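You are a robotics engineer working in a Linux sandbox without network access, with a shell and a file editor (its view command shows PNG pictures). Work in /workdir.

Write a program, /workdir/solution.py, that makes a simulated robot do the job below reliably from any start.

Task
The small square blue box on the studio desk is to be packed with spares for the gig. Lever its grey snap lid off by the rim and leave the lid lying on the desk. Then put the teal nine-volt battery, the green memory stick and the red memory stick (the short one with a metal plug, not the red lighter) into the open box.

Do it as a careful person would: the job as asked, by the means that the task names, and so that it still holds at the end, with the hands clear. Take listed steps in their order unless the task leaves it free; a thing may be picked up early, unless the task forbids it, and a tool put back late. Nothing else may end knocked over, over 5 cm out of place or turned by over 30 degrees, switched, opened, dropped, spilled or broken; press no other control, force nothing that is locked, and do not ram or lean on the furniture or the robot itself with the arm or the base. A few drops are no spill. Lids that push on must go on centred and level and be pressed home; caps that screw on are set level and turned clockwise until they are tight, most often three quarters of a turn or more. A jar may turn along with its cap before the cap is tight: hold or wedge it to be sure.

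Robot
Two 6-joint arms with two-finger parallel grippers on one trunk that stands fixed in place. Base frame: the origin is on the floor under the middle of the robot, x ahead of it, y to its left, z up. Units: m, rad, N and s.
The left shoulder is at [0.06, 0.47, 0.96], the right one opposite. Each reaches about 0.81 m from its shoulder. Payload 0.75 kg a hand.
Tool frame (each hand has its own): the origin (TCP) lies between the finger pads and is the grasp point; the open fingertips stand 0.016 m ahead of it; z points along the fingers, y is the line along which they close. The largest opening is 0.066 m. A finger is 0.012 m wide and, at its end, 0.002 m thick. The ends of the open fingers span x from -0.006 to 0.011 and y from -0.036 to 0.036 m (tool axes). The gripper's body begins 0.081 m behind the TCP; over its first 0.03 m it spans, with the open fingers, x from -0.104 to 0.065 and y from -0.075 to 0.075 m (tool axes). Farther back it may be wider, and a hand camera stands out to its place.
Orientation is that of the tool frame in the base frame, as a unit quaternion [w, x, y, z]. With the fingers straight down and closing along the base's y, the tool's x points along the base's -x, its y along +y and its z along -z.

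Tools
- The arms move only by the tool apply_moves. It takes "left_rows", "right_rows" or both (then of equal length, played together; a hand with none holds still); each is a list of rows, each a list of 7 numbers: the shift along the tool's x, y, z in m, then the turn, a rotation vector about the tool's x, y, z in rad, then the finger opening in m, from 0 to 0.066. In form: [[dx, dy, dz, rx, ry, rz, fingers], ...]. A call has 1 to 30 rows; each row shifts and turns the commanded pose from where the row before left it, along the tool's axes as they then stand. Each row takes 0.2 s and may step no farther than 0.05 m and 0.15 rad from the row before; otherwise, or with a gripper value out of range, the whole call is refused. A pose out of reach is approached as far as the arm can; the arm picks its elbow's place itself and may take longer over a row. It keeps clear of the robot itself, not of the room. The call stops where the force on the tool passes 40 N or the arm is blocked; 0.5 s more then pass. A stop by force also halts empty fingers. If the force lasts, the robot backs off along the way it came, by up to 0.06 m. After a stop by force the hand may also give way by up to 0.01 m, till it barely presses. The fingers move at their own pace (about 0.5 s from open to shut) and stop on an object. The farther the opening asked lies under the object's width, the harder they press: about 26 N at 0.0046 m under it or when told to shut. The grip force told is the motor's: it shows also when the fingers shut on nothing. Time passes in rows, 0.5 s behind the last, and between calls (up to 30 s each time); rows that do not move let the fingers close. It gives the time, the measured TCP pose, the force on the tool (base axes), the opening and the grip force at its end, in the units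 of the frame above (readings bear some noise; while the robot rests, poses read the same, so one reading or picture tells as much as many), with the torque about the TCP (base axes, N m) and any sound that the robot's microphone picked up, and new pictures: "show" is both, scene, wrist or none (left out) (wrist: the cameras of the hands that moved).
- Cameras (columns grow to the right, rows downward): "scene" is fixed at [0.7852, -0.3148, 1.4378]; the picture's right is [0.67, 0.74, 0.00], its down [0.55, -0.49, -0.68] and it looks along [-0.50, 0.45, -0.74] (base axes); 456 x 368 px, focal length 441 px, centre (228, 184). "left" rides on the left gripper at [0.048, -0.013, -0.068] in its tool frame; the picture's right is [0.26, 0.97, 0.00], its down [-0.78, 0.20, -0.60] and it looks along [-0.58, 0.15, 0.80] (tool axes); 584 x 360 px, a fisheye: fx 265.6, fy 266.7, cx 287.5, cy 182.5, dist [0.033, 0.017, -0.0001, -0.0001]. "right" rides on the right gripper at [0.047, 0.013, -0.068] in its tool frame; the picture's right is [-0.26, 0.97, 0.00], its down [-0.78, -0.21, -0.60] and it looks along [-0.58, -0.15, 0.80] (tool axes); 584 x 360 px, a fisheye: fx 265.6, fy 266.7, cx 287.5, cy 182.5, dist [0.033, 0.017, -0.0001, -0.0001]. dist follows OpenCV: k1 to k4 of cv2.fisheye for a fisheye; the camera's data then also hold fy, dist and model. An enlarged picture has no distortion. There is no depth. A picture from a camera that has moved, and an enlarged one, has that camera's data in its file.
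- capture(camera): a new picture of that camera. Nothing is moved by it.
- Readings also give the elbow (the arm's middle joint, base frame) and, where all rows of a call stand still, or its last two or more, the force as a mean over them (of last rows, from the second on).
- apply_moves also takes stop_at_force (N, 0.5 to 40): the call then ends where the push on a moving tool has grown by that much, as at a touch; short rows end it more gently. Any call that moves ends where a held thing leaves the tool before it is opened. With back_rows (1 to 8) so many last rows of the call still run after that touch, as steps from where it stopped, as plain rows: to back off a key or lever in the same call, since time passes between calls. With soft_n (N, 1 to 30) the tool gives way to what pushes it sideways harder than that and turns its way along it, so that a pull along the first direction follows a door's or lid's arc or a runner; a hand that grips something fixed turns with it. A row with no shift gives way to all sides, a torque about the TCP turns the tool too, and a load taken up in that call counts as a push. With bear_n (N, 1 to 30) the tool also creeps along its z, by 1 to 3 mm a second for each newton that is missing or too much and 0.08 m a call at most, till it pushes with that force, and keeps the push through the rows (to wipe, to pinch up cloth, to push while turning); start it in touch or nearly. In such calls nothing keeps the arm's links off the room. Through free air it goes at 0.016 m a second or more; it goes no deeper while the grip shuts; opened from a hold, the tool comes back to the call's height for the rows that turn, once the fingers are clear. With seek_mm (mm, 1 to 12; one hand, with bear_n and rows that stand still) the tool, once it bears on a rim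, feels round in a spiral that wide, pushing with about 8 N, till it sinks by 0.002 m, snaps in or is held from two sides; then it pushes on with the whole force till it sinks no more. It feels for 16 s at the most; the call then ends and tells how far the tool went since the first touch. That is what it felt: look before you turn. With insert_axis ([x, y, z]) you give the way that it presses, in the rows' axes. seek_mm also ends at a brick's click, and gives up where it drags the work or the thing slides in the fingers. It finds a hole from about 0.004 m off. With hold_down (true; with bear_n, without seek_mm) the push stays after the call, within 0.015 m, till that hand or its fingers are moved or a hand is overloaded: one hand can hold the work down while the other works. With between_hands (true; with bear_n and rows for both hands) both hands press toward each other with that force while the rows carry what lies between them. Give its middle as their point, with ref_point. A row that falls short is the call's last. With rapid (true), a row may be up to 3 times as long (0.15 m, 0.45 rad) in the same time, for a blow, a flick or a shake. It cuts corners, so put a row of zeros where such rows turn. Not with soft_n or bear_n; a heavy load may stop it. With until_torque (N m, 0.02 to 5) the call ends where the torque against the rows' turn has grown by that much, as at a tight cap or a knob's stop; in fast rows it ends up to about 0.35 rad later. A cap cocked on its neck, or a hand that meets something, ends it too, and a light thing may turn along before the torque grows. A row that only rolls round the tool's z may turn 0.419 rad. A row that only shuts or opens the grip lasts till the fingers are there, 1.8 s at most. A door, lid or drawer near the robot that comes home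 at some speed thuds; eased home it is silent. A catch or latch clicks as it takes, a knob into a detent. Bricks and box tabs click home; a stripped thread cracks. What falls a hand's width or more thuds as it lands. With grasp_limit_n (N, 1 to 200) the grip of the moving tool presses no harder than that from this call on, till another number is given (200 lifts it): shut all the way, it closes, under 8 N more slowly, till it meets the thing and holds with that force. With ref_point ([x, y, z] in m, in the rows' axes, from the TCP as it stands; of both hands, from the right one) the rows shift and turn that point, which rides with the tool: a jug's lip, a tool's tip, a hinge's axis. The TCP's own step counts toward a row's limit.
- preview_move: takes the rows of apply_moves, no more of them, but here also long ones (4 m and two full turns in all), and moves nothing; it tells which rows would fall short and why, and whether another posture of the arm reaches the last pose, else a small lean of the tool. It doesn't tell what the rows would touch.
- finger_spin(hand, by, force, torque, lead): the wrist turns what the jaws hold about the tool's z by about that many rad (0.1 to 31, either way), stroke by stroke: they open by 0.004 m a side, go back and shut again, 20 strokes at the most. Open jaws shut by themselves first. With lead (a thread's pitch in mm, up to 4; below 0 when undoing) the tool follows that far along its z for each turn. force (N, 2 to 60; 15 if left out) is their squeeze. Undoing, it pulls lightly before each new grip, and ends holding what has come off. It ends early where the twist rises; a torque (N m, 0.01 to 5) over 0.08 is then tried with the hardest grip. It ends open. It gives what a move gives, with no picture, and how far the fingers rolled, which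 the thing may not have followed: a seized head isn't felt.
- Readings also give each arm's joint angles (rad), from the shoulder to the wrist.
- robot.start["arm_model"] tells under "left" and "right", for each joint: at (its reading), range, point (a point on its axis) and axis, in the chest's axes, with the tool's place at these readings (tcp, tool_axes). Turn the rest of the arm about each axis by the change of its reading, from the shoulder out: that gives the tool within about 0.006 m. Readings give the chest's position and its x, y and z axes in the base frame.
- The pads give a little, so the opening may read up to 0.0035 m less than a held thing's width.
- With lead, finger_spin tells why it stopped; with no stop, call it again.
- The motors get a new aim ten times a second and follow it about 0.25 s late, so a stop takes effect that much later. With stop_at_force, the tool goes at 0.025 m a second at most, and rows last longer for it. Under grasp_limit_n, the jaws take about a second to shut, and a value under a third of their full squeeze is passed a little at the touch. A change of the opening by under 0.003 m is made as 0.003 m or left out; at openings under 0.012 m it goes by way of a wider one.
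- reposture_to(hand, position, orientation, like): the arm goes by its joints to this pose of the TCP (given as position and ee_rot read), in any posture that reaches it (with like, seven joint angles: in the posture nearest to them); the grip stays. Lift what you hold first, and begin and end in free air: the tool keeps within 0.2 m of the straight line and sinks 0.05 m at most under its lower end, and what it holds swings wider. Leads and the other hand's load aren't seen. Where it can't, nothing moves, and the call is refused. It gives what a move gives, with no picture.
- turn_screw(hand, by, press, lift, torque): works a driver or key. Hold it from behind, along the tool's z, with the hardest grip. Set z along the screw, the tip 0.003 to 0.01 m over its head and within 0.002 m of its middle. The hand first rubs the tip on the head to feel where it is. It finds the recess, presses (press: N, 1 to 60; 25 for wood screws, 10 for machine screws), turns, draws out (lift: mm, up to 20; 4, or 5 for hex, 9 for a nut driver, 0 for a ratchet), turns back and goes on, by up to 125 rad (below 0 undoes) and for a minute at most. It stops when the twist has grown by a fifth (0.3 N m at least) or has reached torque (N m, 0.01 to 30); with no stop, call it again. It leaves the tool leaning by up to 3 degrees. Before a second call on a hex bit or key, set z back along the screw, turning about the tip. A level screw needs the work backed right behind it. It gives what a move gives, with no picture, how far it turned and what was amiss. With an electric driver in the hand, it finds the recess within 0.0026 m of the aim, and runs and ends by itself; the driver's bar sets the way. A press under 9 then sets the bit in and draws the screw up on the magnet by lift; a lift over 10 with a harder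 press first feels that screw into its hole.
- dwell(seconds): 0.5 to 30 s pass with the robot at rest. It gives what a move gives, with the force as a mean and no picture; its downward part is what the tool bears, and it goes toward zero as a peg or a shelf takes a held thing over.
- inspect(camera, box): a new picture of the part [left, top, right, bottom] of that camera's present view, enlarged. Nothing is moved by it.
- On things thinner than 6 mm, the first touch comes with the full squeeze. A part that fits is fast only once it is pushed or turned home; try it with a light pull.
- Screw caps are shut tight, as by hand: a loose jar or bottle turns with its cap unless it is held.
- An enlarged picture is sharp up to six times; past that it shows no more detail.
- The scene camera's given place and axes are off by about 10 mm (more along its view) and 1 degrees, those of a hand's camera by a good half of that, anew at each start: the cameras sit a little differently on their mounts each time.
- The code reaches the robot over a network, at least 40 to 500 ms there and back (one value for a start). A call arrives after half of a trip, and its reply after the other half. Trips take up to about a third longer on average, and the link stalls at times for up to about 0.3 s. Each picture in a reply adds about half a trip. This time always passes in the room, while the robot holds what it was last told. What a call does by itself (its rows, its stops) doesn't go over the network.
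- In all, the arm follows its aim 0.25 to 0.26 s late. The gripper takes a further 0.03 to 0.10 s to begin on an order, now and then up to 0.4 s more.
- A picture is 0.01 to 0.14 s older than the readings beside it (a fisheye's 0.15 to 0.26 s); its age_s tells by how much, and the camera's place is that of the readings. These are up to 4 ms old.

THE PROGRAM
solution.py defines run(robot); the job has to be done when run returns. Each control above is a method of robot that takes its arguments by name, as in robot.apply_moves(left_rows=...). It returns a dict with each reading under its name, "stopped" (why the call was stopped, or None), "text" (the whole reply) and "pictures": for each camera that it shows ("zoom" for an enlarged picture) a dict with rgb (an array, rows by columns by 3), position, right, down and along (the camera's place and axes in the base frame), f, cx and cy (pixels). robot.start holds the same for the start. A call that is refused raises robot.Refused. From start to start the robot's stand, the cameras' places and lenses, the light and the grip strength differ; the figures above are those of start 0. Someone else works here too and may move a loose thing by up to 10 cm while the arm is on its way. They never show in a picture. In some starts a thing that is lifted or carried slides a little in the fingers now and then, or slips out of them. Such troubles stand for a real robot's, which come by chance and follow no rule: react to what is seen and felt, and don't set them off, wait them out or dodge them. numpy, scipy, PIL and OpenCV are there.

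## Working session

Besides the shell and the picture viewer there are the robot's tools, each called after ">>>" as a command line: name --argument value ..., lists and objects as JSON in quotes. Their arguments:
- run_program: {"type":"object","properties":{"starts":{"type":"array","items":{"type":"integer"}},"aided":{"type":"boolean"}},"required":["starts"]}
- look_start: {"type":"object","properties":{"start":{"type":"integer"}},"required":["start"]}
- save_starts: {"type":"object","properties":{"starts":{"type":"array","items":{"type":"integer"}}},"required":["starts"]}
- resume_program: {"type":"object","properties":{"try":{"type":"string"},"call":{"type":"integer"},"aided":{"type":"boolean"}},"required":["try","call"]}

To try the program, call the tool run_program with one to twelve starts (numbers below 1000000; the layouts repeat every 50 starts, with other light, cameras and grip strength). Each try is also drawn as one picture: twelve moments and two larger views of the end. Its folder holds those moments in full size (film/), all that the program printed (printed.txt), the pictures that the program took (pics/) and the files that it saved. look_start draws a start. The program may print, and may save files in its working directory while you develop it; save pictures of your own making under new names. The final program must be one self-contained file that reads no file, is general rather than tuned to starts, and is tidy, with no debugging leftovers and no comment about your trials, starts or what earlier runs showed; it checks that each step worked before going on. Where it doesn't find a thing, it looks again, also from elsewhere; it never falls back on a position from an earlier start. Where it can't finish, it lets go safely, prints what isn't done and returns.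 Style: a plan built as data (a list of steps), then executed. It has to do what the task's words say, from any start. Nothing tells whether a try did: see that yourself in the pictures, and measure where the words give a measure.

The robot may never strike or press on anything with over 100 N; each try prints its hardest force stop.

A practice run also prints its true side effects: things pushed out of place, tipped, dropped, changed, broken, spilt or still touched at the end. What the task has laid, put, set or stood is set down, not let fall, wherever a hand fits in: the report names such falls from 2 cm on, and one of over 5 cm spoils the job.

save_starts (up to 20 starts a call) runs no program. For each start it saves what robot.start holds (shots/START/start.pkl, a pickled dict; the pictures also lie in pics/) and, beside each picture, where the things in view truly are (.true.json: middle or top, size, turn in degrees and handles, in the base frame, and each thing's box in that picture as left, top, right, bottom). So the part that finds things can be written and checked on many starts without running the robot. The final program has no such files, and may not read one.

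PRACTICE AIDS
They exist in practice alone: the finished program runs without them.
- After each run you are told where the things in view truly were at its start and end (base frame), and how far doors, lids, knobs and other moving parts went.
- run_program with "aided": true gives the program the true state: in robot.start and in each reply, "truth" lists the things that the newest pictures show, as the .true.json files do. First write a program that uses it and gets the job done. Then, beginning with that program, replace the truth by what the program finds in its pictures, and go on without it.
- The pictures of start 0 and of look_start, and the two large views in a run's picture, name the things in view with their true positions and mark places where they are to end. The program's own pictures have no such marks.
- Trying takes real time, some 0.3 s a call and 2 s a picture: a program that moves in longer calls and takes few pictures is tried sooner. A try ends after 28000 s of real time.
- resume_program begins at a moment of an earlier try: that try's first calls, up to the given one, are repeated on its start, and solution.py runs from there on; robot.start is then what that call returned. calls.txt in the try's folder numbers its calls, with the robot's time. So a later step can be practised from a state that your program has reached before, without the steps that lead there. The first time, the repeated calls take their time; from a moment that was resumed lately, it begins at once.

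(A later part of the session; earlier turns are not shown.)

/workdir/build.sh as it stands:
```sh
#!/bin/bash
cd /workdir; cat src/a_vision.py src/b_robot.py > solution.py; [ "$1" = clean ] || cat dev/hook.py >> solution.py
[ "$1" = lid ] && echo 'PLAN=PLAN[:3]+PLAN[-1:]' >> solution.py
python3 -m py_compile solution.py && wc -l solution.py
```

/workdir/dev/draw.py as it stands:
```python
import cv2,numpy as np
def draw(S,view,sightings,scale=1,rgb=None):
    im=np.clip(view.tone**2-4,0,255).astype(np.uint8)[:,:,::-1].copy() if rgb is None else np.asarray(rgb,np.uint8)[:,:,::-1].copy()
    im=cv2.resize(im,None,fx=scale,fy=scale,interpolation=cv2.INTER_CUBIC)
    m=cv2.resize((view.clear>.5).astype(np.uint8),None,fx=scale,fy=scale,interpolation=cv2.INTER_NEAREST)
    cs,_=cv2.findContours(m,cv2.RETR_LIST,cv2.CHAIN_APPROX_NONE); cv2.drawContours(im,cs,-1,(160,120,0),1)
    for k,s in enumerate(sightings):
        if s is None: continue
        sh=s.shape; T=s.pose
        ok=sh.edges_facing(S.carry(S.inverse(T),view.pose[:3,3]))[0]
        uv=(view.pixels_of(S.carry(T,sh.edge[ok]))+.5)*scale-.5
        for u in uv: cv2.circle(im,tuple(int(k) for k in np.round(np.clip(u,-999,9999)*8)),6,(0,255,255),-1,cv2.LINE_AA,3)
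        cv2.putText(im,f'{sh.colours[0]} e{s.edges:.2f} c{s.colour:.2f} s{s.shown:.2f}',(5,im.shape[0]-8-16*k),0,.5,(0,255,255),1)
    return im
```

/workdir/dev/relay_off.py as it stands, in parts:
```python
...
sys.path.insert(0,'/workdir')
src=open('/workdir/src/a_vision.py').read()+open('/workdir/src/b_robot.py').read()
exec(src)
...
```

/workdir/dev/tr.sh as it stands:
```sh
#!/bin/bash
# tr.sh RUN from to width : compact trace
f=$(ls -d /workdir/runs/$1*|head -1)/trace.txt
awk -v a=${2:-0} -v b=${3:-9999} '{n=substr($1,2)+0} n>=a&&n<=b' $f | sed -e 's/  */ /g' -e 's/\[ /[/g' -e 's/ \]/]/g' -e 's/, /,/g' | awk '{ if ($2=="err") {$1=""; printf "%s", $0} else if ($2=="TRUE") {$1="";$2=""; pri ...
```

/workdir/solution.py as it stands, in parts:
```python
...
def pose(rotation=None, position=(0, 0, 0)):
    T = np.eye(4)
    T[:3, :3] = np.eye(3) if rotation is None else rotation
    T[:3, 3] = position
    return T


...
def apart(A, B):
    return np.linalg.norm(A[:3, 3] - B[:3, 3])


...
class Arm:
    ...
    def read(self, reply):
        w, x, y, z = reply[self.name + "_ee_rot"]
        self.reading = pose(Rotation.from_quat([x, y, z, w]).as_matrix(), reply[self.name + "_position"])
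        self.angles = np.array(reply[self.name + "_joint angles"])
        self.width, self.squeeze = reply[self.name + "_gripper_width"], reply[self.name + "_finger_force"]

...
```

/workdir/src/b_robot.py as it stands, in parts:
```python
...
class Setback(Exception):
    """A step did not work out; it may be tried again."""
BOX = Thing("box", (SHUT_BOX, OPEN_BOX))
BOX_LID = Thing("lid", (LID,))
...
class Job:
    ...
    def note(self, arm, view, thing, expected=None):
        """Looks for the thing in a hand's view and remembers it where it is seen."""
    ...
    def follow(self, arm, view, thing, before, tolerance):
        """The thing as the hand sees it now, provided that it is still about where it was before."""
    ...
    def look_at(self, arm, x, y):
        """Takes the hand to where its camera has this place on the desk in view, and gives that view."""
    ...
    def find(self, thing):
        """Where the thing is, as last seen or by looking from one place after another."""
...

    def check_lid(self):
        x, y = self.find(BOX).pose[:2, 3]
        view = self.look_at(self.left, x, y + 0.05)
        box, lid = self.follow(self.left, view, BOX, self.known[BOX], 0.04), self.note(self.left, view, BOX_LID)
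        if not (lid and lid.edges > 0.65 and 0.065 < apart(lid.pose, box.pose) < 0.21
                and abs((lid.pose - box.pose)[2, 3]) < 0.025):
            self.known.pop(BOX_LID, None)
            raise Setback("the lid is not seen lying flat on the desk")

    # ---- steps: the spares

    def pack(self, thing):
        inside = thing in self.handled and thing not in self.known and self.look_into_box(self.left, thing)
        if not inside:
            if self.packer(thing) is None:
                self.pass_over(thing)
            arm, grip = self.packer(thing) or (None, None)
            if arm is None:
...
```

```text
truly, at the start (base frame, m): ear plug box middle [0.44, 0.03, 0.771], turned -90.0 degrees; nine volt battery middle [0.48, -0.19, 0.792], turned -90.0 degrees; memory stick middle [0.426, -0.13, 0.787], turned -90.0 degrees; memory stick middle [0.516, -0.12, 0.787], turned -90.0 degrees; laptop lid middle [0.476, -0.241, 0.78], turned to -0.0 degrees (shut 0.0, open 103.0); laptop middle [0.483, -0.241, 0.761], turned -86.0 degrees; ear plug box lid middle [0.44, 0.03, 0.803], turned -90.0 degrees; white adapter lead middle [0.515, -0.023, 0.759]; usb plug middle [0.516, -0.03, 0.754], turned 80.0 degrees; jack plug middle [0.572, -0.044, 0.754], turned 13.0 degrees; kick fader middle [0.414, -0.548, 0.815], slid to -0.0 (shut 0.0, open 0.08); usb hub lead middle [0.678, -0.276, 0.754]; first f key middle [0.464, -0.574, 0.856], turned to -0.0 degrees (shut 0.0, open 4.0); video adapter middle [0.57, 0.065, 0.755], turned 76.0 degrees; first f sharp key middle [0.484, -0.586, 0.865], turned to -0.0 degrees (shut 0.0, open 6.0); snare fader middle [0.414, -0.583, 0.815], slid to -0.0 (shut 0.0, open 0.08)
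truly, at the end (base frame, m): ear plug box middle [0.442, 0.025, 0.771], turned -89.0 degrees; nine volt battery middle [0.447, 0.027, 0.762], turned -29.0 degrees; memory stick middle [0.444, 0.028, 0.783], turned -40.0 degrees; memory stick middle [0.445, 0.026, 0.775], turned -50.0 degrees; laptop lid middle [0.476, -0.241, 0.78], turned to -0.0 degrees (shut 0.0, open 103.0); laptop middle [0.483, -0.241, 0.761], turned -86.0 degrees; ear plug box lid middle [0.435, 0.148, 0.761], turned -90.0 degrees; kick fader middle [0.414, -0.548, 0.815], slid to -0.0 (shut 0.0, open 0.08); first f key middle [0.464, -0.574, 0.856], turned to -0.0 degrees (shut 0.0, open 4.0); snare fader middle [0.414, -0.583, 0.815], slid to -0.0 (shut 0.0, open 0.08); first f sharp key middle [0.484, -0.586, 0.865], turned to -0.0 degrees (shut 0.0, open 6.0); hats fader middle [0.414, -0.617, 0.815], slid to -0.0 (shut 0.0, open 0.08); first b key middle [0.465, -0.644, 0.856], turned to -0.0 degrees (shut 0.0, open 4.0); bass fader middle [0.414, -0.652, 0.815], slid to -0.0 (shut 0.0, open 0.08); usb plug middle [0.627, 0.215, 0.754], turned -62.0 degrees; white adapter lead middle [0.515, -0.023, 0.759]
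truly, parts that move: laptop lid turns from 0 (shut) to 103 (open) degrees: -0 at the start, -0 to -0 on the way, -0 at the end; kick fader slides from 0 (shut) to 80 (open) mm: -0 at the start, -0 to -0 on the way, -0 at the end; first f key turns from 0 (shut) to 4 (open) degrees: -0 at the start, -0 to -0 on the way, -0 at the end; first f sharp key turns from 0 (shut) to 6 (open) degrees: -0 at the start, -0 to -0 on the way, -0 at the end; snare fader slides from 0 (shut) to 80 (open) mm: -0 at the start, -0 to -0 on the way, -0 at the end; red keyboard octave down button slides from 0 (shut) to 2 (open) mm: -0 at the start, -0 to -0 on the way, -0 at the end; first g key turns from 0 (shut) to 4 (open) degrees: -0 at the start, -0 to -0 on the way, -0 at the end; hats fader slides from 0 (shut) to 80 (open) mm: -0 at the start, -0 to -0 on the way, -0 at the end
Done.

start 238: the program ran to its end; ended at 295 s after 163 calls; force stops 0; side effects: none; picture: runs/080_start238/film.png
truly, at the start (base frame, m): ear plug box middle [0.44, 0.08, 0.771], turned -90.0 degrees; nine volt battery middle [0.48, -0.14, 0.792], turned -90.0 degrees; memory stick middle [0.426, -0.08, 0.787], turned -90.0 degrees; memory stick middle [0.516, -0.07, 0.787], turned -90.0 degrees; ear plug box lid middle [0.44, 0.08, 0.803], turned -90.0 degrees; laptop lid middle [0.476, -0.191, 0.78], turned to -0.0 degrees (shut 0.0, open 103.0); laptop middle [0.483, -0.191, 0.761], turned -86.0 degrees; white adapter lead middle [0.515, 0.027, 0.759]; usb plug middle [0.516, 0.02, 0.754], turned 80.0 degrees; video adapter middle [0.57, 0.115, 0.755], turned 76.0 degrees; jack plug middle [0.572, 0.006, 0.754], turned 13.0 degrees; loose usb cable middle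 [0.609, 0.132, 0.755]; usb plug middle [0.624, -0.019, 0.754], turned 38.0 degrees; usb plug middle [0.627, 0.266, 0.754], turned -62.0 degrees; kick fader middle [0.414, -0.498, 0.815], slid to -0.0 (shut 0.0, open 0.08); usb hub lead middle [0.678, -0.226, 0.754]
truly, at the end (base frame, m): ear plug box middle [0.448, 0.078, 0.771], turned -87.0 degrees; nine volt battery middle [0.45, 0.076, 0.762], turned -177.0 degrees; memory stick middle [0.449, 0.08, 0.783], turned -126.0 degrees; memory stick middle [0.449, 0.076, 0.775], turned -136.0 degrees; ear plug box lid middle [0.45, 0.204, 0.761], turned -91.0 degrees; kick fader middle [0.414, -0.498, 0.815], slid to -0.0 (shut 0.0, open 0.08); laptop lid middle [0.476, -0.191, 0.78], turned to -0.0 degrees (shut 0.0, open 103.0); first f key middle [0.464, -0.524, 0.856], turned to -0.0 degrees (shut 0.0, open 4.0); snare fader middle [0.414, -0.533, 0.815], slid to -0.0 (shut 0.0, open 0.08); laptop middle [0.483, -0.191, 0.761], turned -86.0 degrees; first g key middle [0.46, -0.548, 0.855], turned to -0.0 degrees (shut 0.0, open 4.0); hats fader middle [0.414, -0.567, 0.815], slid to -0.0 (shut 0.0, open 0.08); first g sharp key middle [0.484, -0.559, 0.865], turned to -0.0 degrees (shut 0.0, open 6.0); first a key middle [0.46, -0.57, 0.855], turned to -0.0 degrees (shut 0.0, open 4.0); first a sharp key middle [0.484, -0.581, 0.865], turned to -0.0 degrees (shut 0.0, open 6.0); first b key middle [0.465, -0.594, 0.856], turned to -0.0 degrees (shut 0.0, open 4.0)
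truly, parts that move: laptop lid turns from 0 (shut) to 103 (open) degrees: -0 at the start, -0 to -0 on the way, -0 at the end; kick fader slides from 0 (shut) to 80 (open) mm: -0 at the start, -0 to -0 on the way, -0 at the end; first f key turns from 0 (shut) to 4 (open) degrees: -0 at the start, -0 to -0 on the way, -0 at the end; snare fader slides from 0 (shut) to 80 (open) mm: -0 at the start, -0 to -0 on the way, -0 at the end; first g key turns from 0 (shut) to 4 (open) degrees: -0 at the start, -0 to -0 on the way, -0 at the end; first f sharp key turns from 0 (shut) to 6 (open) degrees: -0 at the start, -0 to -0 on the way, -0 at the end; hats fader slides from 0 (shut) to 80 (open) mm: -0 at the start, -0 to -0 on the way, -0 at the end; first g sharp key turns from 0 (shut) to 6 (open) degrees: -0 at the start, -0 to -0 on the way, -0 at the end
Done.
```

```bash
cd /workdir; dev/tr.sh 080_start231 20 42 170 | grep -v -e wide -e near | tail -n 32; echo; grep -n -B9 -A1 "STOP.*force" runs/080_start227/trace.txt | grep -v -e HEARD -e near -e wide -e err | cut -c1-150 | sed 's/  */ /g'; echo; for d in runs/07[2-9]_* runs/080_*; do grep -o "battery \[[0-9]*, [-0-9]*, 76[67]\]" $d/trace.txt 2>/dev/null | tail -n 1 | sed "s|^|$d |"; done; ls -d runs/07[2-9]_* runs/080_* | wc -l
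```

```text
[23] == slide_lid 
  T  box [389,74,771] y-90 t0 | lid [390,89,805] y-90 t2
[24] l 381,107,810 lag -3,5,-10 w44.9 f0 F6 r 391,46,829 lag -3,-6,-8 w18.2 f0 F12
[24] == lever_up 
  T  lid [390,89,805] y-90 t3
[25] r 392,47,848 lag -1,-6,-24 w18.2 f0 F10 err 1,0,-2
  T  box [389,74,771] y-91 t0 | lid [390,88,805] y-90 t3
[26] r 390,5,919 lag 0,-2,-17 w18.2 f0 F19 err -0,-4,-1
  T  box [389,68,771] y-91 t0 | lid [391,81,807] y-91 t6
[27] l 382,106,811 lag -2,4,-9 w34.0 f0 F6
  T  box [390,66,771] y-90 t0 | lid [393,75,811] y-90 t15
[28] l 384,103,818 lag -1,2,-2 w24.8 f33 F2
  T  box [390,71,771] y-90 t0 | lid [395,74,848] y-90 t30
[29] l 386,103,862 lag -1,3,-12 w20.5 f33 F15 err 3,-1,-2
[29] == lay_lid 
[30] HEARD None stopped in row 7 (left hand): the held thing left the tool; the commanded pose is now the measured one
  T  box [389,67,771] y-89 t0 | lid [403,154,761] y103 t180
[30] STOP stopped in row 7 (left hand): the held thing left the tool; the commanded pose is now the measured one
[30] l 389,215,861 lag 0,0,0 w0.0 f26 F2
[30] == recover
[31] l 389,215,861 lag 0,0,0 w0.0 f25 F2
[32] l 389,215,876 lag -4,1,-10 w0.0 f26 F10 err -0,-0,-3
[32] == survey
[33] r 301,-300,988 lag 3,2,-2 w18.2 f0 F14 err 1,0,-1
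[34] l 327,113,954 lag 1,4,3 w60.1 f0 F16 err 2,2,1
[36] l 322,117,952 lag 2,1,-9 w60.1 f0 F19 err -2,1,-2
[37] l 301,301,990 lag 2,0,-0 w60.1 f0 F14 err 1,1,1
[39] r 349,-141,954 lag -3,-4,3 w60.4 f0 F15 err -3,-3,1
[39] == pick right battery Grip(angle=0,pitch=68)
[40] r 388,-140,904 lag 3,2,11 w48.2 f0 F7 err 1,-1,2
[41] r 406,-140,856 lag 0,4,8 w48.2 f0 F7 err -1,1,-0
[42] r 420,-141,828 lag -1,-1,3 w48.2 f0 F15 err 1,-0,-0

148-[54] TRUE stick [517, -20, 789] y-90 t9
149-[54] r 524,-60,803 lag 0,5,12 w48.0 f0 F34
152-[56] TRUE battery [526, -50, 792] y-114 t0 | stick [513, -17, 787] y-96 t0
153-[56] r 525,-60,802 lag 1,5,11 w24.8 f33 F35
155-[57] TRUE battery [521, -55, 803] y-114 t1
156:[57] STOP stopped in row 5 (right hand): the force on the tool passed its limit at 40 N (the readings are from after the stop); the commanded p
157-[57] r 520,-65,813 lag 0,0,0 w24.8 f33 F37
--
344-[119] TRUE stick [370, 77, 755] y117 t6
345-[119] l 375,73,775 lag -3,-0,6 w17.0 f33 F17
347-[120] TRUE stick [371, 76, 755] y117 t5
348-[120] l 376,72,774 lag 1,-6,16 w17.0 f33 F16
350-[120] == let_go left
352-[121] TRUE stick [371, 76, 754] y117 t0
353:[121] STOP stopped in row 1 (left hand): the force on the tool passed its limit at 40 N (the readings are from after the stop); the commanded p
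354-[121] l 376,73,774 lag 0,0,0 w24.8 f0 F4

runs/072_start36 battery [448, 125, 766]
runs/073_start30 battery [490, 131, 766]
runs/075_start48 battery [441, 70, 766]
runs/075_start50 battery [484, 75, 767]
runs/075_start57 battery [478, 128, 766]
runs/076_start80 battery [485, 134, 767]
runs/078_start103 battery [441, 126, 767]
runs/079_start217 battery [442, 78, 767]
runs/080_start232 battery [431, 127, 767]
runs/080_start234 battery [443, 72, 767]
68
```

```bash
cd /workdir && for d in runs/07[2-9]_* runs/080_*; do grep -o "battery \[[0-9]*, [-0-9]*, [0-9]*\] y[-0-9]* t[0-9]*" $d/trace.txt 2>/dev/null | tail -n 1 | grep " t[6-9][0-9]" | sed "s|^|$d |"; done; echo; grep -l "BATTERY_ON_EDGE hand" runs/07[2-9]_*/trace.txt runs/080_*/trace.txt; dev/tr.sh 080_start234 45 125 150 | grep -v -e near -e wide | grep -e "==" -e "T " -e STOP | cut -c1-110 | head -n 60
```

```text
runs/080_start234 battery [443, 72, 767] y-143 t90

runs/080_start234/trace.txt
  T  battery [481,-140,793] y-91 t5
  T  battery [480,-141,792] y-89 t0
[51] STOP stopped in row 5 (right hand): the held thing left the tool; the commanded pose is now the measured 
[51] == recover
[53] == look_into_box left battery
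[61] == pass_over battery
[61] == survey
[64] == pick right battery Grip(angle=0,pitch=68)
  T  battery [481,-141,792] y-89 t1
  T  battery [481,-140,819] y-89 t1
  T  battery [352,34,821] y-101 t2
  T  battery [362,24,770] y-102 t3
  T  battery [366,27,759] y-102 t2
  T  battery [367,28,759] y-102 t2
[77] == let_go right
  T  battery [367,28,758] y-102 t0
  T  battery [366,26,758] y-102 t0
[79] == pick left battery Grip(angle=0,pitch=88)
  T  battery [366,24,759] y-102 t0
  T  battery [363,-8,763] y107 t90
[91] STOP stopped in row 6 (left hand): the held thing left the tool; the commanded pose is now the measured o
[91] == recover
[93] == look_into_box left battery
[100] == pick left battery Grip(angle=180,pitch=80)
  T  battery [364,-7,763] y74 t91
  T  battery [364,-6,820] y65 t91
[109] == lower_into_box left battery
  T  battery [427,88,846] y81 t94
  T  battery [441,80,820] y121 t91
  T  battery [442,74,811] y127 t90
  T  battery [441,74,769] y129 t90
[113] == let_go left
  T  battery [442,73,767] y117 t90
[115] == look_into_box left battery
[117] == pass_over green memory stick
[117] == survey
[120] == pick right green memory stick Grip(angle=0,pitch=66)
```

```bash
cd /workdir && grep -h "LID" runs/080_start223/trace.txt runs/079_start220/trace.txt runs/080_start231/trace.txt | cut -c1-140; grep "OPEN_BOX" runs/080_start223/trace.txt | sed -n 1,6p | cut -c1-140; ./build.sh clean; python3 -m pyflakes solution.py 2>&1 | head; awk 'length>120{print FILENAME": "FNR}' solution.py; python3 - <<'E'
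import ast,re
src=open('/workdir/solution.py').read()
t=ast.parse(src)
names=set()
for n in ast.walk(t):
    if isinstance(n,(ast.FunctionDef,ast.ClassDef)): names.add(n.name)
for n in t.body:
    if isinstance(n,ast.Assign):
        for x in ast.walk(n.targets[0]):
            if isinstance(x,ast.Name): names.add(x.id)
print([n for n in names if len(re.findall(r'\b'+n+r'\b',src))<2])
print([l.strip() for l in src.split('\n') if '#' in l and '----' not in l])
print(re.findall(r'truth|open\(|pickle|import \w+',src))
E
```

```text
[40]       v040_026_LID near e0.63 c1.00 s1.00 at 436,218,744 yaw-6 lean1 d -16,29,-14
[41]       v041_028_LID wide e0.69 c1.00 s1.00 at 440,219,739 yaw-9 lean12 d 9,4,-29
[40]       v040_024_LID near e0.62 c0.99 s1.00 at 416,199,750 yaw-5 lean1 d 27,19,3
[41]       v041_026_LID wide e0.94 c0.99 s1.00 at 416,202,750 yaw-4 lean1 d 6,1,-20
[36]       v036_026_LID wide e0.99 c0.99 s1.00 at 404,152,752 yaw13 lean0 d 8,14,-17
[6]       v006_002_OPEN_BOX wide e0.48 c0.11 s0.46 at 577,21,737 yaw-47 lean0 d 125,-75,-13
[7]       v007_004_OPEN_BOX wide e0.22 c0.21 s0.94 at 376,90,741 yaw4 lean0 d 1,15,-9
[10]       v010_014_OPEN_BOX wide e0.21 c0.42 s1.00 at 466,68,737 yaw-45 lean3 d 28,7,-10
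[38]       v038_022_OPEN_BOX near e0.93 c0.93 s1.00 at 449,101,745 yaw2 lean4 d -3,21,-13
[39]       v039_023_OPEN_BOX near e0.92 c0.93 s1.00 at 448,72,743 yaw-2 lean1 d 3,-17,-1
[40]       v040_025_OPEN_BOX near e0.89 c0.85 s0.97 at 447,92,744 yaw3 lean1 d 3,3,-0
1390 solution.py
python3.13: No module named pyflakes
['run']
['# How well a pixel suits a colour, from log(R/G), log(G/B) and its brightness.', "SPARE_REACH = 0.042  # nearer to full stretch, the joints' friction reads as a large force", 'NARROW, WIDE = 0.012, 0.022  # how much wider than the item the jaws stand as they close in', "# Ways of the left and the right lower fingertip, as (out from the box's middle, over the desk) in mm.", "CARRIED_RIM = 0.1  # the height at which the hanging lid's lowest corner clears the box", 'FIRM_BEARING, HARDEST_BEARING = 0.024, 0.036  # how far the two commands together lie inside the box', 'HARDEST_LIFT = 0.036  # how far a command may lie over its fingertip', 'FULL_VIEW = 0.85  # with less of a thing in sight, its distance is misjudged', '# A free descent shows how far the command truly is from where it was reckoned to be.', '# A vital step is one without which the later ones cannot be done.']
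['import Counter', 'import product', 'import cv2', 'import numpy', 'import least_squares', 'import Rotation']
```

```bash
cd /workdir && python3 - <<'E'
p='/workdir/src/b_robot.py'
s=open(p).read()
old=s[s.index("    def check_lid(self):"):s.index("    # ---- steps: the spares")]
new='''    def check_lid(self):
        """Looks from one place after another till the lid is seen lying flat beside the box."""
        x, y = self.find(BOX).pose[:2, 3]
        for ahead, aside in ((0, 0.05), (0, 0.085), (-0.03, 0.02)):
            view = self.look_at(self.left, x + ahead, y + aside)
            box, lid = self.follow(self.left, view, BOX, self.known[BOX], 0.04), self.note(self.left, view, BOX_LID)
            if (lid and lid.edges > 0.65 and 0.065 < apart(lid.pose, box.pose) < 0.21
                    and abs((lid.pose - box.pose)[2, 3]) < 0.025):
                return
            self.known.pop(BOX_LID, None)
        raise Setback("the lid is not seen lying flat on the desk")

'''
s=s.replace(old,new)
open(p,'w').write(s)
E
./build.sh clean; awk 'length>120{print FILENAME": "FNR}' solution.py; cp solution.py dev/solution_081.py; tail -n 32 solution.py | head -n 14
```

```text
1393 solution.py
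    Step("put the green memory stick into the box", Job.pack, (GREEN,), tries=9, vital=False),
    Step("put the red memory stick into the box", Job.pack, (RED,), tries=9, vital=False),
    Step("take the hands clear", Job.park, (), tries=3, vital=False),
]


def attempt(job, what, action, things=()):
    try:
        action(job, *things)
        return True
    except (Setback, job.robot.Refused, ValueError) as setback:
        print(f"{what}: {setback}")
        return False
```

>>> run_program --starts '[300,301,302,303,304,305,306,307,308,309,310,311]'

```text
start 300: the program ran to its end; ended at 293 s after 157 calls; force stops 0; side effects: none; picture: runs/081_start300/film.png
truly, at the start (base frame, m): ear plug box middle [0.49, 0.08, 0.771], turned -90.0 degrees; nine volt battery middle [0.53, -0.14, 0.792], turned -90.0 degrees; memory stick middle [0.476, -0.08, 0.787], turned -90.0 degrees; memory stick middle [0.566, -0.07, 0.787], turned -90.0 degrees; ear plug box lid middle [0.49, 0.08, 0.803], turned -90.0 degrees; laptop lid middle [0.526, -0.191, 0.78], turned to -0.0 degrees (shut 0.0, open 103.0); laptop middle [0.533, -0.191, 0.761], turned -86.0 degrees; white adapter lead middle [0.565, 0.027, 0.759]; usb plug middle [0.566, 0.02, 0.754], turned 80.0 degrees; jack plug middle [0.622, 0.006, 0.754], turned 13.0 degrees
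truly, at the end (base frame, m): ear plug box middle [0.485, 0.075, 0.771], turned -98.0 degrees; nine volt battery middle [0.484, 0.074, 0.762], turned -98.0 degrees; memory stick middle [0.486, 0.077, 0.783], turned -137.0 degrees; memory stick middle [0.488, 0.073, 0.775], turned -139.0 degrees; ear plug box lid middle [0.49, 0.212, 0.761], turned -106.0 degrees; laptop lid middle [0.526, -0.191, 0.78], turned to -0.0 degrees (shut 0.0, open 103.0); first f key middle [0.514, -0.524, 0.856], turned to -0.0 degrees (shut 0.0, open 4.0); laptop middle [0.533, -0.191, 0.761], turned -86.0 degrees; first g key middle [0.51, -0.548, 0.855], turned to -0.0 degrees (shut 0.0, open 4.0); first f sharp key middle [0.534, -0.536, 0.865], turned to -0.0 degrees (shut 0.0, open 6.0); first g sharp key middle [0.534, -0.559, 0.865], turned to -0.0 degrees (shut 0.0, open 6.0); first a sharp key middle [0.534, -0.581, 0.865], turned to -0.0 degrees (shut 0.0, open 6.0); first b key middle [0.515, -0.594, 0.856], turned to -0.0 degrees (shut 0.0, open 4.0); second c key middle [0.515, -0.614, 0.856], turned to -0.0 degrees (shut 0.0, open 4.0); second c sharp key middle [0.535, -0.626, 0.865], turned to -0.0 degrees (shut 0.0, open 6.0); video adapter middle [0.62, 0.115, 0.755], turned 76.0 degrees
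truly, parts that move: laptop lid turns from 0 (shut) to 103 (open) degrees: -0 at the start, -0 to -0 on the way, -0 at the end; kick fader slides from 0 (shut) to 80 (open) mm: -0 at the start, -0 to -0 on the way, -0 at the end; snare fader slides from 0 (shut) to 80 (open) mm: -0 at the start, -0 to -0 on the way, -0 at the end; hats fader slides from 0 (shut) to 80 (open) mm: -0 at the start, -0 to -0 on the way, -0 at the end; red keyboard octave down button slides from 0 (shut) to 2 (open) mm: -0 at the start, -0 to -0 on the way, -0 at the end; bass fader slides from 0 (shut) to 80 (open) mm: -0 at the start, -0 to -0 on the way, -0 at the end; red keyboard arp button slides from 0 (shut) to 2 (open) mm: -0 at the start, -0 to -0 on the way, -0 at the end; keys fader slides from 0 (shut) to 80 (open) mm: -0 at the start, -0 to -0 on the way, -0 at the end
Done.

start 301: the program ran to its end; ended at 287 s after 169 calls; force stops 0; side effects: none; picture: runs/081_start301/film.png
truly, at the start (base frame, m): ear plug box middle [0.49, 0.13, 0.771], turned -90.0 degrees; nine volt battery middle [0.53, -0.09, 0.792], turned -90.0 degrees; memory stick middle [0.476, -0.03, 0.787], turned -90.0 degrees; memory stick middle [0.566, -0.02, 0.787], turned -90.0 degrees; ear plug box lid middle [0.49, 0.13, 0.803], turned -90.0 degrees; laptop lid middle [0.526, -0.141, 0.78], turned to -0.0 degrees (shut 0.0, open 103.0); laptop middle [0.533, -0.141, 0.761], turned -86.0 degrees; white adapter lead middle [0.565, 0.077, 0.759]; usb plug middle [0.566, 0.07, 0.754], turned 80.0 degrees; video adapter middle [0.62, 0.165, 0.755], turned 76.0 degrees; loose usb cable middle [0.659, 0.182, 0.755]; jack plug middle [0.622, 0.056, 0.754], turned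 13.0 degrees; usb plug middle [0.677, 0.316, 0.754], turned -62.0 degrees; kick fader middle [0.464, -0.448, 0.815], slid to -0.0 (shut 0.0, open 0.08); usb plug middle [0.674, 0.031, 0.754], turned 38.0 degrees
truly, at the end (base frame, m): ear plug box middle [0.488, 0.129, 0.771], turned -91.0 degrees; nine volt battery middle [0.493, 0.124, 0.762], turned -97.0 degrees; memory stick middle [0.492, 0.129, 0.783], turned -131.0 degrees; memory stick middle [0.491, 0.126, 0.775], turned -132.0 degrees; ear plug box lid middle [0.489, 0.264, 0.761], turned -104.0 degrees; laptop lid middle [0.526, -0.141, 0.78], turned to -0.0 degrees (shut 0.0, open 103.0); red keyboard octave down button middle [0.625, -0.421, 0.88], slid to -0.0 (shut 0.0, open 0.002); laptop middle [0.533, -0.141, 0.761], turned -86.0 degrees; red keyboard arp button middle [0.625, -0.451, 0.88], slid to -0.0 (shut 0.0, open 0.002); second c sharp key middle [0.535, -0.576, 0.865], turned to -0.0 degrees (shut 0.0, open 6.0); red keyboard hold button middle [0.626, -0.481, 0.88], slid to -0.0 (shut 0.0, open 0.002); second d sharp key middle [0.535, -0.599, 0.865], turned to -0.0 degrees (shut 0.0, open 6.0); white adapter lead middle [0.565, 0.077, 0.759]; second f key middle [0.516, -0.631, 0.856], turned to -0.0 degrees (shut 0.0, open 4.0); video adapter middle [0.62, 0.165, 0.755], turned 76.0 degrees; usb plug middle [0.566, 0.07, 0.754], turned 80.0 degrees
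truly, parts that move: laptop lid turns from 0 (shut) to 103 (open) degrees: -0 at the start, -0 to -0 on the way, -0 at the end; kick fader slides from 0 (shut) to 80 (open) mm: -0 at the start, -0 to -0 on the way, -0 at the end; snare fader slides from 0 (shut) to 80 (open) mm: -0 at the start, -0 to -0 on the way, -0 at the end; first f key turns from 0 (shut) to 4 (open) degrees: -0 at the start, -0 to -0 on the way, -0 at the end; first g key turns from 0 (shut) to 4 (open) degrees: -0 at the start, -0 to -0 on the way, -0 at the end; hats fader slides from 0 (shut) to 80 (open) mm: -0 at the start, -0 to -0 on the way, -0 at the end; first f sharp key turns from 0 (shut) to 6 (open) degrees: -0 at the start, -0 to -0 on the way, -0 at the end; first g sharp key turns from 0 (shut) to 6 (open) degrees: -0 at the start, -0 to -0 on the way, -0 at the end
put the battery into the box: the battery has moved
Done.

start 302: the program ran to its end; ended at 175 s after 99 calls; force stops 0; side effects: none; picture: runs/081_start302/film.png
truly, at the start (base frame, m): ear plug box middle [0.39, 0.08, 0.771], turned -90.0 degrees; nine volt battery middle [0.43, -0.14, 0.792], turned -90.0 degrees; memory stick middle [0.376, -0.08, 0.787], turned -90.0 degrees; memory stick middle [0.466, -0.07, 0.787], turned -90.0 degrees; laptop lid middle [0.426, -0.191, 0.78], turned to -0.0 degrees (shut 0.0, open 103.0); laptop middle [0.433, -0.191, 0.761], turned -86.0 degrees; ear plug box lid middle [0.39, 0.08, 0.803], turned -90.0 degrees; white adapter lead middle [0.465, 0.027, 0.759]; usb plug middle [0.466, 0.02, 0.754], turned 80.0 degrees; usb plug middle [0.574, -0.019, 0.754], turned 38.0 degrees; video adapter middle [0.52, 0.115, 0.755], turned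 76.0 degrees; usb hub lead middle [0.628, -0.226, 0.754]; red keyboard octave down button middle [0.525, -0.471, 0.88], slid to -0.0 (shut 0.0, open 0.002); kick fader middle [0.364, -0.498, 0.815], slid to -0.0 (shut 0.0, open 0.08); loose usb cable middle [0.559, 0.132, 0.755]; usb hub middle [0.666, -0.07, 0.76], turned -78.0 degrees
truly, at the end (base frame, m): ear plug box middle [0.392, 0.07, 0.771], turned -89.0 degrees; nine volt battery middle [0.393, 0.07, 0.762], turned 0.0 degrees; memory stick middle [0.396, 0.074, 0.783], turned -42.0 degrees; memory stick middle [0.392, 0.067, 0.775], turned -40.0 degrees; laptop lid middle [0.426, -0.191, 0.78], turned to -0.0 degrees (shut 0.0, open 103.0); ear plug box lid middle [0.4, 0.195, 0.761], turned -91.0 degrees; laptop middle [0.433, -0.191, 0.761], turned -86.0 degrees; first f key middle [0.414, -0.524, 0.856], turned to -0.0 degrees (shut 0.0, open 4.0); snare fader middle [0.364, -0.533, 0.815], slid to -0.0 (shut 0.0, open 0.08); first f sharp key middle [0.434, -0.536, 0.865], turned to -0.0 degrees (shut 0.0, open 6.0); red keyboard octave down button middle [0.525, -0.471, 0.88], slid to -0.0 (shut 0.0, open 0.002); first g sharp key middle [0.434, -0.559, 0.865], turned to -0.0 degrees (shut 0.0, open 6.0); red keyboard arp button middle [0.525, -0.501, 0.88], slid to -0.0 (shut 0.0, open 0.002); hats fader middle [0.364, -0.567, 0.815], slid to -0.0 (shut 0.0, open 0.08); first a sharp key middle [0.434, -0.581, 0.865], turned to -0.0 degrees (shut 0.0, open 6.0); bass fader middle [0.364, -0.602, 0.815], slid to -0.0 (shut 0.0, open 0.08)
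truly, parts that move: laptop lid turns from 0 (shut) to 103 (open) degrees: -0 at the start, -0 to -0 on the way, -0 at the end; red keyboard octave down button slides from 0 (shut) to 2 (open) mm: -0 at the start, -0 to -0 on the way, -0 at the end; kick fader slides from 0 (shut) to 80 (open) mm: -0 at the start, -0 to -0 on the way, -0 at the end; first f key turns from 0 (shut) to 4 (open) degrees: -0 at the start, -0 to -0 on the way, -0 at the end; snare fader slides from 0 (shut) to 80 (open) mm: -0 at the start, -0 to -0 on the way, -0 at the end; first g key turns from 0 (shut) to 4 (open) degrees: -0 at the start, -0 to -0 on the way, -0 at the end; first a key turns from 0 (shut) to 4 (open) degrees: -0 at the start, -0 to -0 on the way, -0 at the end; red keyboard arp button slides from 0 (shut) to 2 (open) mm: -0 at the start, -0 to -0 on the way, -0 at the end
Done.

start 303: the program ran to its end; ended at 269 s after 171 calls; force stops 0; side effects: none; picture: runs/081_start303/film.png
truly, at the start (base frame, m): ear plug box middle [0.44, 0.13, 0.771], turned -90.0 degrees; nine volt battery middle [0.48, -0.09, 0.792], turned -90.0 degrees; memory stick middle [0.426, -0.03, 0.787], turned -90.0 degrees; memory stick middle [0.516, -0.02, 0.787], turned -90.0 degrees; ear plug box lid middle [0.44, 0.13, 0.803], turned -90.0 degrees; laptop lid middle [0.476, -0.141, 0.78], turned to -0.0 degrees (shut 0.0, open 103.0); laptop middle [0.483, -0.141, 0.761], turned -86.0 degrees; white adapter lead middle [0.515, 0.077, 0.759]; usb plug middle [0.516, 0.07, 0.754], turned 80.0 degrees; video adapter middle [0.57, 0.165, 0.755], turned 76.0 degrees; jack plug middle [0.572, 0.056, 0.754], turned 13.0 degrees; loose usb cable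 middle [0.61, 0.181, 0.755]; kick fader middle [0.414, -0.448, 0.815], slid to -0.0 (shut 0.0, open 0.08); first f key middle [0.464, -0.474, 0.856], turned to -0.0 degrees (shut 0.0, open 4.0); usb plug middle [0.624, 0.031, 0.754], turned 38.0 degrees; first f sharp key middle [0.484, -0.486, 0.865], turned to -0.0 degrees (shut 0.0, open 6.0)
truly, at the end (base frame, m): ear plug box middle [0.442, 0.125, 0.771], turned -87.0 degrees; nine volt battery middle [0.444, 0.125, 0.762], turned -88.0 degrees; memory stick middle [0.443, 0.125, 0.783], turned -137.0 degrees; memory stick middle [0.444, 0.123, 0.775], turned -136.0 degrees; ear plug box lid middle [0.451, 0.251, 0.761], turned -90.0 degrees; first f key middle [0.464, -0.474, 0.856], turned to -0.0 degrees (shut 0.0, open 4.0); first f sharp key middle [0.484, -0.486, 0.865], turned to -0.0 degrees (shut 0.0, open 6.0); first g sharp key middle [0.484, -0.509, 0.865], turned to -0.0 degrees (shut 0.0, open 6.0); laptop lid middle [0.476, -0.141, 0.78], turned to -0.0 degrees (shut 0.0, open 103.0); red keyboard octave down button middle [0.575, -0.421, 0.88], slid to -0.0 (shut 0.0, open 0.002); bass fader middle [0.414, -0.552, 0.815], slid to -0.0 (shut 0.0, open 0.08); laptop middle [0.483, -0.141, 0.761], turned -86.0 degrees; keys fader middle [0.414, -0.586, 0.815], slid to -0.0 (shut 0.0, open 0.08); guitar fader middle [0.414, -0.621, 0.815], slid to -0.0 (shut 0.0, open 0.08); red keyboard cutoff knob middle [0.557, -0.56, 0.886], turned to 108.0 degrees (shut 0.0, open 270.0); video adapter middle [0.57, 0.165, 0.755], turned 76.0 degrees
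truly, parts that move: laptop lid turns from 0 (shut) to 103 (open) degrees: -0 at the start, -0 to -0 on the way, -0 at the end; kick fader slides from 0 (shut) to 80 (open) mm: -0 at the start, -0 to -0 on the way, -0 at the end; first f key turns from 0 (shut) to 4 (open) degrees: -0 at the start, -0 to -0 on the way, -0 at the end; first f sharp key turns from 0 (shut) to 6 (open) degrees: -0 at the start, -0 to -0 on the way, -0 at the end; red keyboard octave down button slides from 0 (shut) to 2 (open) mm: -0 at the start, -0 to -0 on the way, -0 at the end; snare fader slides from 0 (shut) to 80 (open) mm: -0 at the start, -0 to -0 on the way, -0 at the end; first g key turns from 0 (shut) to 4 (open) degrees: -0 at the start, -0 to -0 on the way, -0 at the end; hats fader slides from 0 (shut) to 80 (open) mm: -0 at the start, -0 to -0 on the way, -0 at the end
put the red memory stick into the box: the red memory stick has moved
Done.

start 304: the program ran to its end; ended at 294 s after 156 calls; force stops 0; side effects: none; picture: runs/081_start304/film.png
truly, at the start (base frame, m): ear plug box middle [0.44, 0.03, 0.771], turned -90.0 degrees; nine volt battery middle [0.48, -0.19, 0.792], turned -90.0 degrees; memory stick middle [0.426, -0.13, 0.787], turned -90.0 degrees; memory stick middle [0.516, -0.12, 0.787], turned -90.0 degrees; ear plug box lid middle [0.44, 0.03, 0.803], turned -90.0 degrees; laptop lid middle [0.476, -0.241, 0.78], turned to -0.0 degrees (shut 0.0, open 103.0); laptop middle [0.483, -0.241, 0.761], turned -86.0 degrees; white adapter lead middle [0.515, -0.023, 0.759]; usb plug middle [0.516, -0.03, 0.754], turned 80.0 degrees; video adapter middle [0.57, 0.065, 0.755], turned 76.0 degrees; jack plug middle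 [0.572, -0.044, 0.754], turned 13.0 degrees; loose usb cable middle [0.609, 0.082, 0.755]; usb plug middle [0.624, -0.069, 0.754], turned 38.0 degrees; usb plug middle [0.627, 0.216, 0.754], turned -62.0 degrees; usb hub lead middle [0.678, -0.276, 0.754]
truly, at the end (base frame, m): ear plug box middle [0.427, 0.018, 0.771], turned -85.0 degrees; nine volt battery middle [0.431, 0.018, 0.762], turned -6.0 degrees; memory stick middle [0.429, 0.022, 0.783], turned -35.0 degrees; memory stick middle [0.422, 0.018, 0.775], turned -35.0 degrees; laptop lid middle [0.476, -0.241, 0.78], turned to -0.0 degrees (shut 0.0, open 103.0); laptop middle [0.483, -0.241, 0.761], turned -86.0 degrees; ear plug box lid middle [0.455, 0.162, 0.761], turned -91.0 degrees; kick fader middle [0.414, -0.548, 0.815], slid to -0.0 (shut 0.0, open 0.08); first f key middle [0.464, -0.574, 0.856], turned to -0.0 degrees (shut 0.0, open 4.0); snare fader middle [0.414, -0.583, 0.815], slid to -0.0 (shut 0.0, open 0.08); first f sharp key middle [0.484, -0.586, 0.865], turned to -0.0 degrees (shut 0.0, open 6.0); first g key middle [0.46, -0.598, 0.855], turned to -0.0 degrees (shut 0.0, open 4.0); first g sharp key middle [0.484, -0.609, 0.865], turned to -0.0 degrees (shut 0.0, open 6.0); hats fader middle [0.414, -0.617, 0.815], slid to -0.0 (shut 0.0, open 0.08); first a key middle [0.46, -0.62, 0.855], turned to -0.0 degrees (shut 0.0, open 4.0); first a sharp key middle [0.484, -0.631, 0.865], turned to -0.0 degrees (shut 0.0, open 6.0)
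truly, parts that move: laptop lid turns from 0 (shut) to 103 (open) degrees: -0 at the start, -0 to -0 on the way, -0 at the end; kick fader slides from 0 (shut) to 80 (open) mm: -0 at the start, -0 to -0 on the way, -0 at the end; first f key turns from 0 (shut) to 4 (open) degrees: -0 at the start, -0 to -0 on the way, -0 at the end; snare fader slides from 0 (shut) to 80 (open) mm: -0 at the start, -0 to -0 on the way, -0 at the end; first f sharp key turns from 0 (shut) to 6 (open) degrees: -0 at the start, -0 to -0 on the way, -0 at the end; first g key turns from 0 (shut) to 4 (open) degrees: -0 at the start, -0 to -0 on the way, -0 at the end; first g sharp key turns from 0 (shut) to 6 (open) degrees: -0 at the start, -0 to -0 on the way, -0 at the end; hats fader slides from 0 (shut) to 80 (open) mm: -0 at the start, -0 to -0 on the way, -0 at the end
put the green memory stick into the box: the box has moved
put the green memory stick into the box: the box is not where it was
put the green memory stick into the box: the green memory stick has moved
put the green memory stick into the box: the box has moved
Done.

start 305: the program ran to its end; ended at 271 s after 162 calls; force stops 0; side effects: none; picture: runs/081_start305/film.png
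truly, at the start (base frame, m): ear plug box middle [0.44, 0.08, 0.771], turned -90.0 degrees; nine volt battery middle [0.48, -0.14, 0.792], turned -90.0 degrees; memory stick middle [0.426, -0.08, 0.787], turned -90.0 degrees; memory stick middle [0.516, -0.07, 0.787], turned -90.0 degrees; ear plug box lid middle [0.44, 0.08, 0.803], turned -90.0 degrees; laptop lid middle [0.476, -0.191, 0.78], turned to -0.0 degrees (shut 0.0, open 103.0); laptop middle [0.483, -0.191, 0.761], turned -86.0 degrees; white adapter lead middle [0.515, 0.027, 0.759]; usb plug middle [0.516, 0.02, 0.754], turned 80.0 degrees; video adapter middle [0.57, 0.115, 0.755], turned 76.0 degrees
truly, at the end (base frame, m): ear plug box middle [0.44, 0.073, 0.771], turned -88.0 degrees; nine volt battery middle [0.441, 0.07, 0.762], turned -178.0 degrees; memory stick middle [0.441, 0.072, 0.783], turned -137.0 degrees; memory stick middle [0.442, 0.073, 0.775], turned -137.0 degrees; kick fader middle [0.414, -0.498, 0.815], slid to -0.0 (shut 0.0, open 0.08); ear plug box lid middle [0.446, 0.197, 0.761], turned -92.0 degrees; laptop lid middle [0.476, -0.191, 0.78], turned to -0.0 degrees (shut 0.0, open 103.0); first f key middle [0.464, -0.524, 0.856], turned to -0.0 degrees (shut 0.0, open 4.0); snare fader middle [0.414, -0.533, 0.815], slid to -0.0 (shut 0.0, open 0.08); laptop middle [0.483, -0.191, 0.761], turned -86.0 degrees; first g key middle [0.46, -0.548, 0.855], turned to -0.0 degrees (shut 0.0, open 4.0); first f sharp key middle [0.484, -0.536, 0.865], turned to -0.0 degrees (shut 0.0, open 6.0); hats fader middle [0.414, -0.567, 0.815], slid to -0.0 (shut 0.0, open 0.08); first g sharp key middle [0.484, -0.559, 0.865], turned to -0.0 degrees (shut 0.0, open 6.0);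 first a key middle [0.46, -0.57, 0.855], turned to -0.0 degrees (shut 0.0, open 4.0); first a sharp key middle [0.484, -0.581, 0.865], turned to -0.0 degrees (shut 0.0, open 6.0)
truly, parts that move: laptop lid turns from 0 (shut) to 103 (open) degrees: -0 at the start, -0 to -0 on the way, -0 at the end; kick fader slides from 0 (shut) to 80 (open) mm: -0 at the start, -0 to -0 on the way, -0 at the end; first f key turns from 0 (shut) to 4 (open) degrees: -0 at the start, -0 to -0 on the way, -0 at the end; snare fader slides from 0 (shut) to 80 (open) mm: -0 at the start, -0 to -0 on the way, -0 at the end; first g key turns from 0 (shut) to 4 (open) degrees: -0 at the start, -0 to -0 on the way, -0 at the end; first f sharp key turns from 0 (shut) to 6 (open) degrees: -0 at the start, -0 to -0 on the way, -0 at the end; hats fader slides from 0 (shut) to 80 (open) mm: -0 at the start, -0 to -0 on the way, -0 at the end; first g sharp key turns from 0 (shut) to 6 (open) degrees: -0 at the start, -0 to -0 on the way, -0 at the end
Done.

start 306: the program ran to its end; ended at 272 s after 164 calls; force stops 0; side effects: none; picture: runs/081_start306/film.png
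truly, at the start (base frame, m): ear plug box middle [0.49, 0.08, 0.771], turned -90.0 degrees; nine volt battery middle [0.53, -0.14, 0.792], turned -90.0 degrees; memory stick middle [0.476, -0.08, 0.787], turned -90.0 degrees; memory stick middle [0.566, -0.07, 0.787], turned -90.0 degrees; ear plug box lid middle [0.49, 0.08, 0.803], turned -90.0 degrees; white adapter lead middle [0.565, 0.027, 0.759]; laptop lid middle [0.526, -0.191, 0.78], turned to -0.0 degrees (shut 0.0, open 103.0); usb plug middle [0.566, 0.02, 0.754], turned 80.0 degrees; video adapter middle [0.62, 0.115, 0.755], turned 76.0 degrees; laptop middle [0.533, -0.191, 0.761], turned -86.0 degrees; loose usb cable middle [0.659, 0.132, 0.755]; jack plug middle [0.622, 0.006, 0.754], turned 13.0 degrees; usb plug middle [0.677, 0.266, 0.754], turned -62.0 degrees; usb plug middle [0.674, -0.019, 0.754], turned 38.0 degrees; loose audio cable middle [0.752, 0.109, 0.763]
truly, at the end (base frame, m): ear plug box middle [0.491, 0.072, 0.771], turned -86.0 degrees; nine volt battery middle [0.49, 0.073, 0.762], turned -127.0 degrees; memory stick middle [0.491, 0.072, 0.783], turned -126.0 degrees; memory stick middle [0.49, 0.072, 0.775], turned -126.0 degrees; ear plug box lid middle [0.489, 0.194, 0.761], turned -92.0 degrees; laptop lid middle [0.526, -0.191, 0.78], turned to -0.0 degrees (shut 0.0, open 103.0); first f key middle [0.514, -0.524, 0.856], turned to -0.0 degrees (shut 0.0, open 4.0); laptop middle [0.533, -0.191, 0.761], turned -86.0 degrees; first g key middle [0.51, -0.548, 0.855], turned to -0.0 degrees (shut 0.0, open 4.0); first f sharp key middle [0.534, -0.536, 0.865], turned to -0.0 degrees (shut 0.0, open 6.0); first a key middle [0.51, -0.57, 0.855], turned to -0.0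 degrees (shut 0.0, open 4.0); first g sharp key middle [0.534, -0.559, 0.865], turned to -0.0 degrees (shut 0.0, open 6.0); first a sharp key middle [0.534, -0.581, 0.865], turned to -0.0 degrees (shut 0.0, open 6.0); second c sharp key middle [0.535, -0.626, 0.865], turned to -0.0 degrees (shut 0.0, open 6.0); video adapter middle [0.62, 0.115, 0.755], turned 76.0 degrees; second d sharp key middle [0.535, -0.649, 0.865], turned to -0.0 degrees (shut 0.0, open 6.0)
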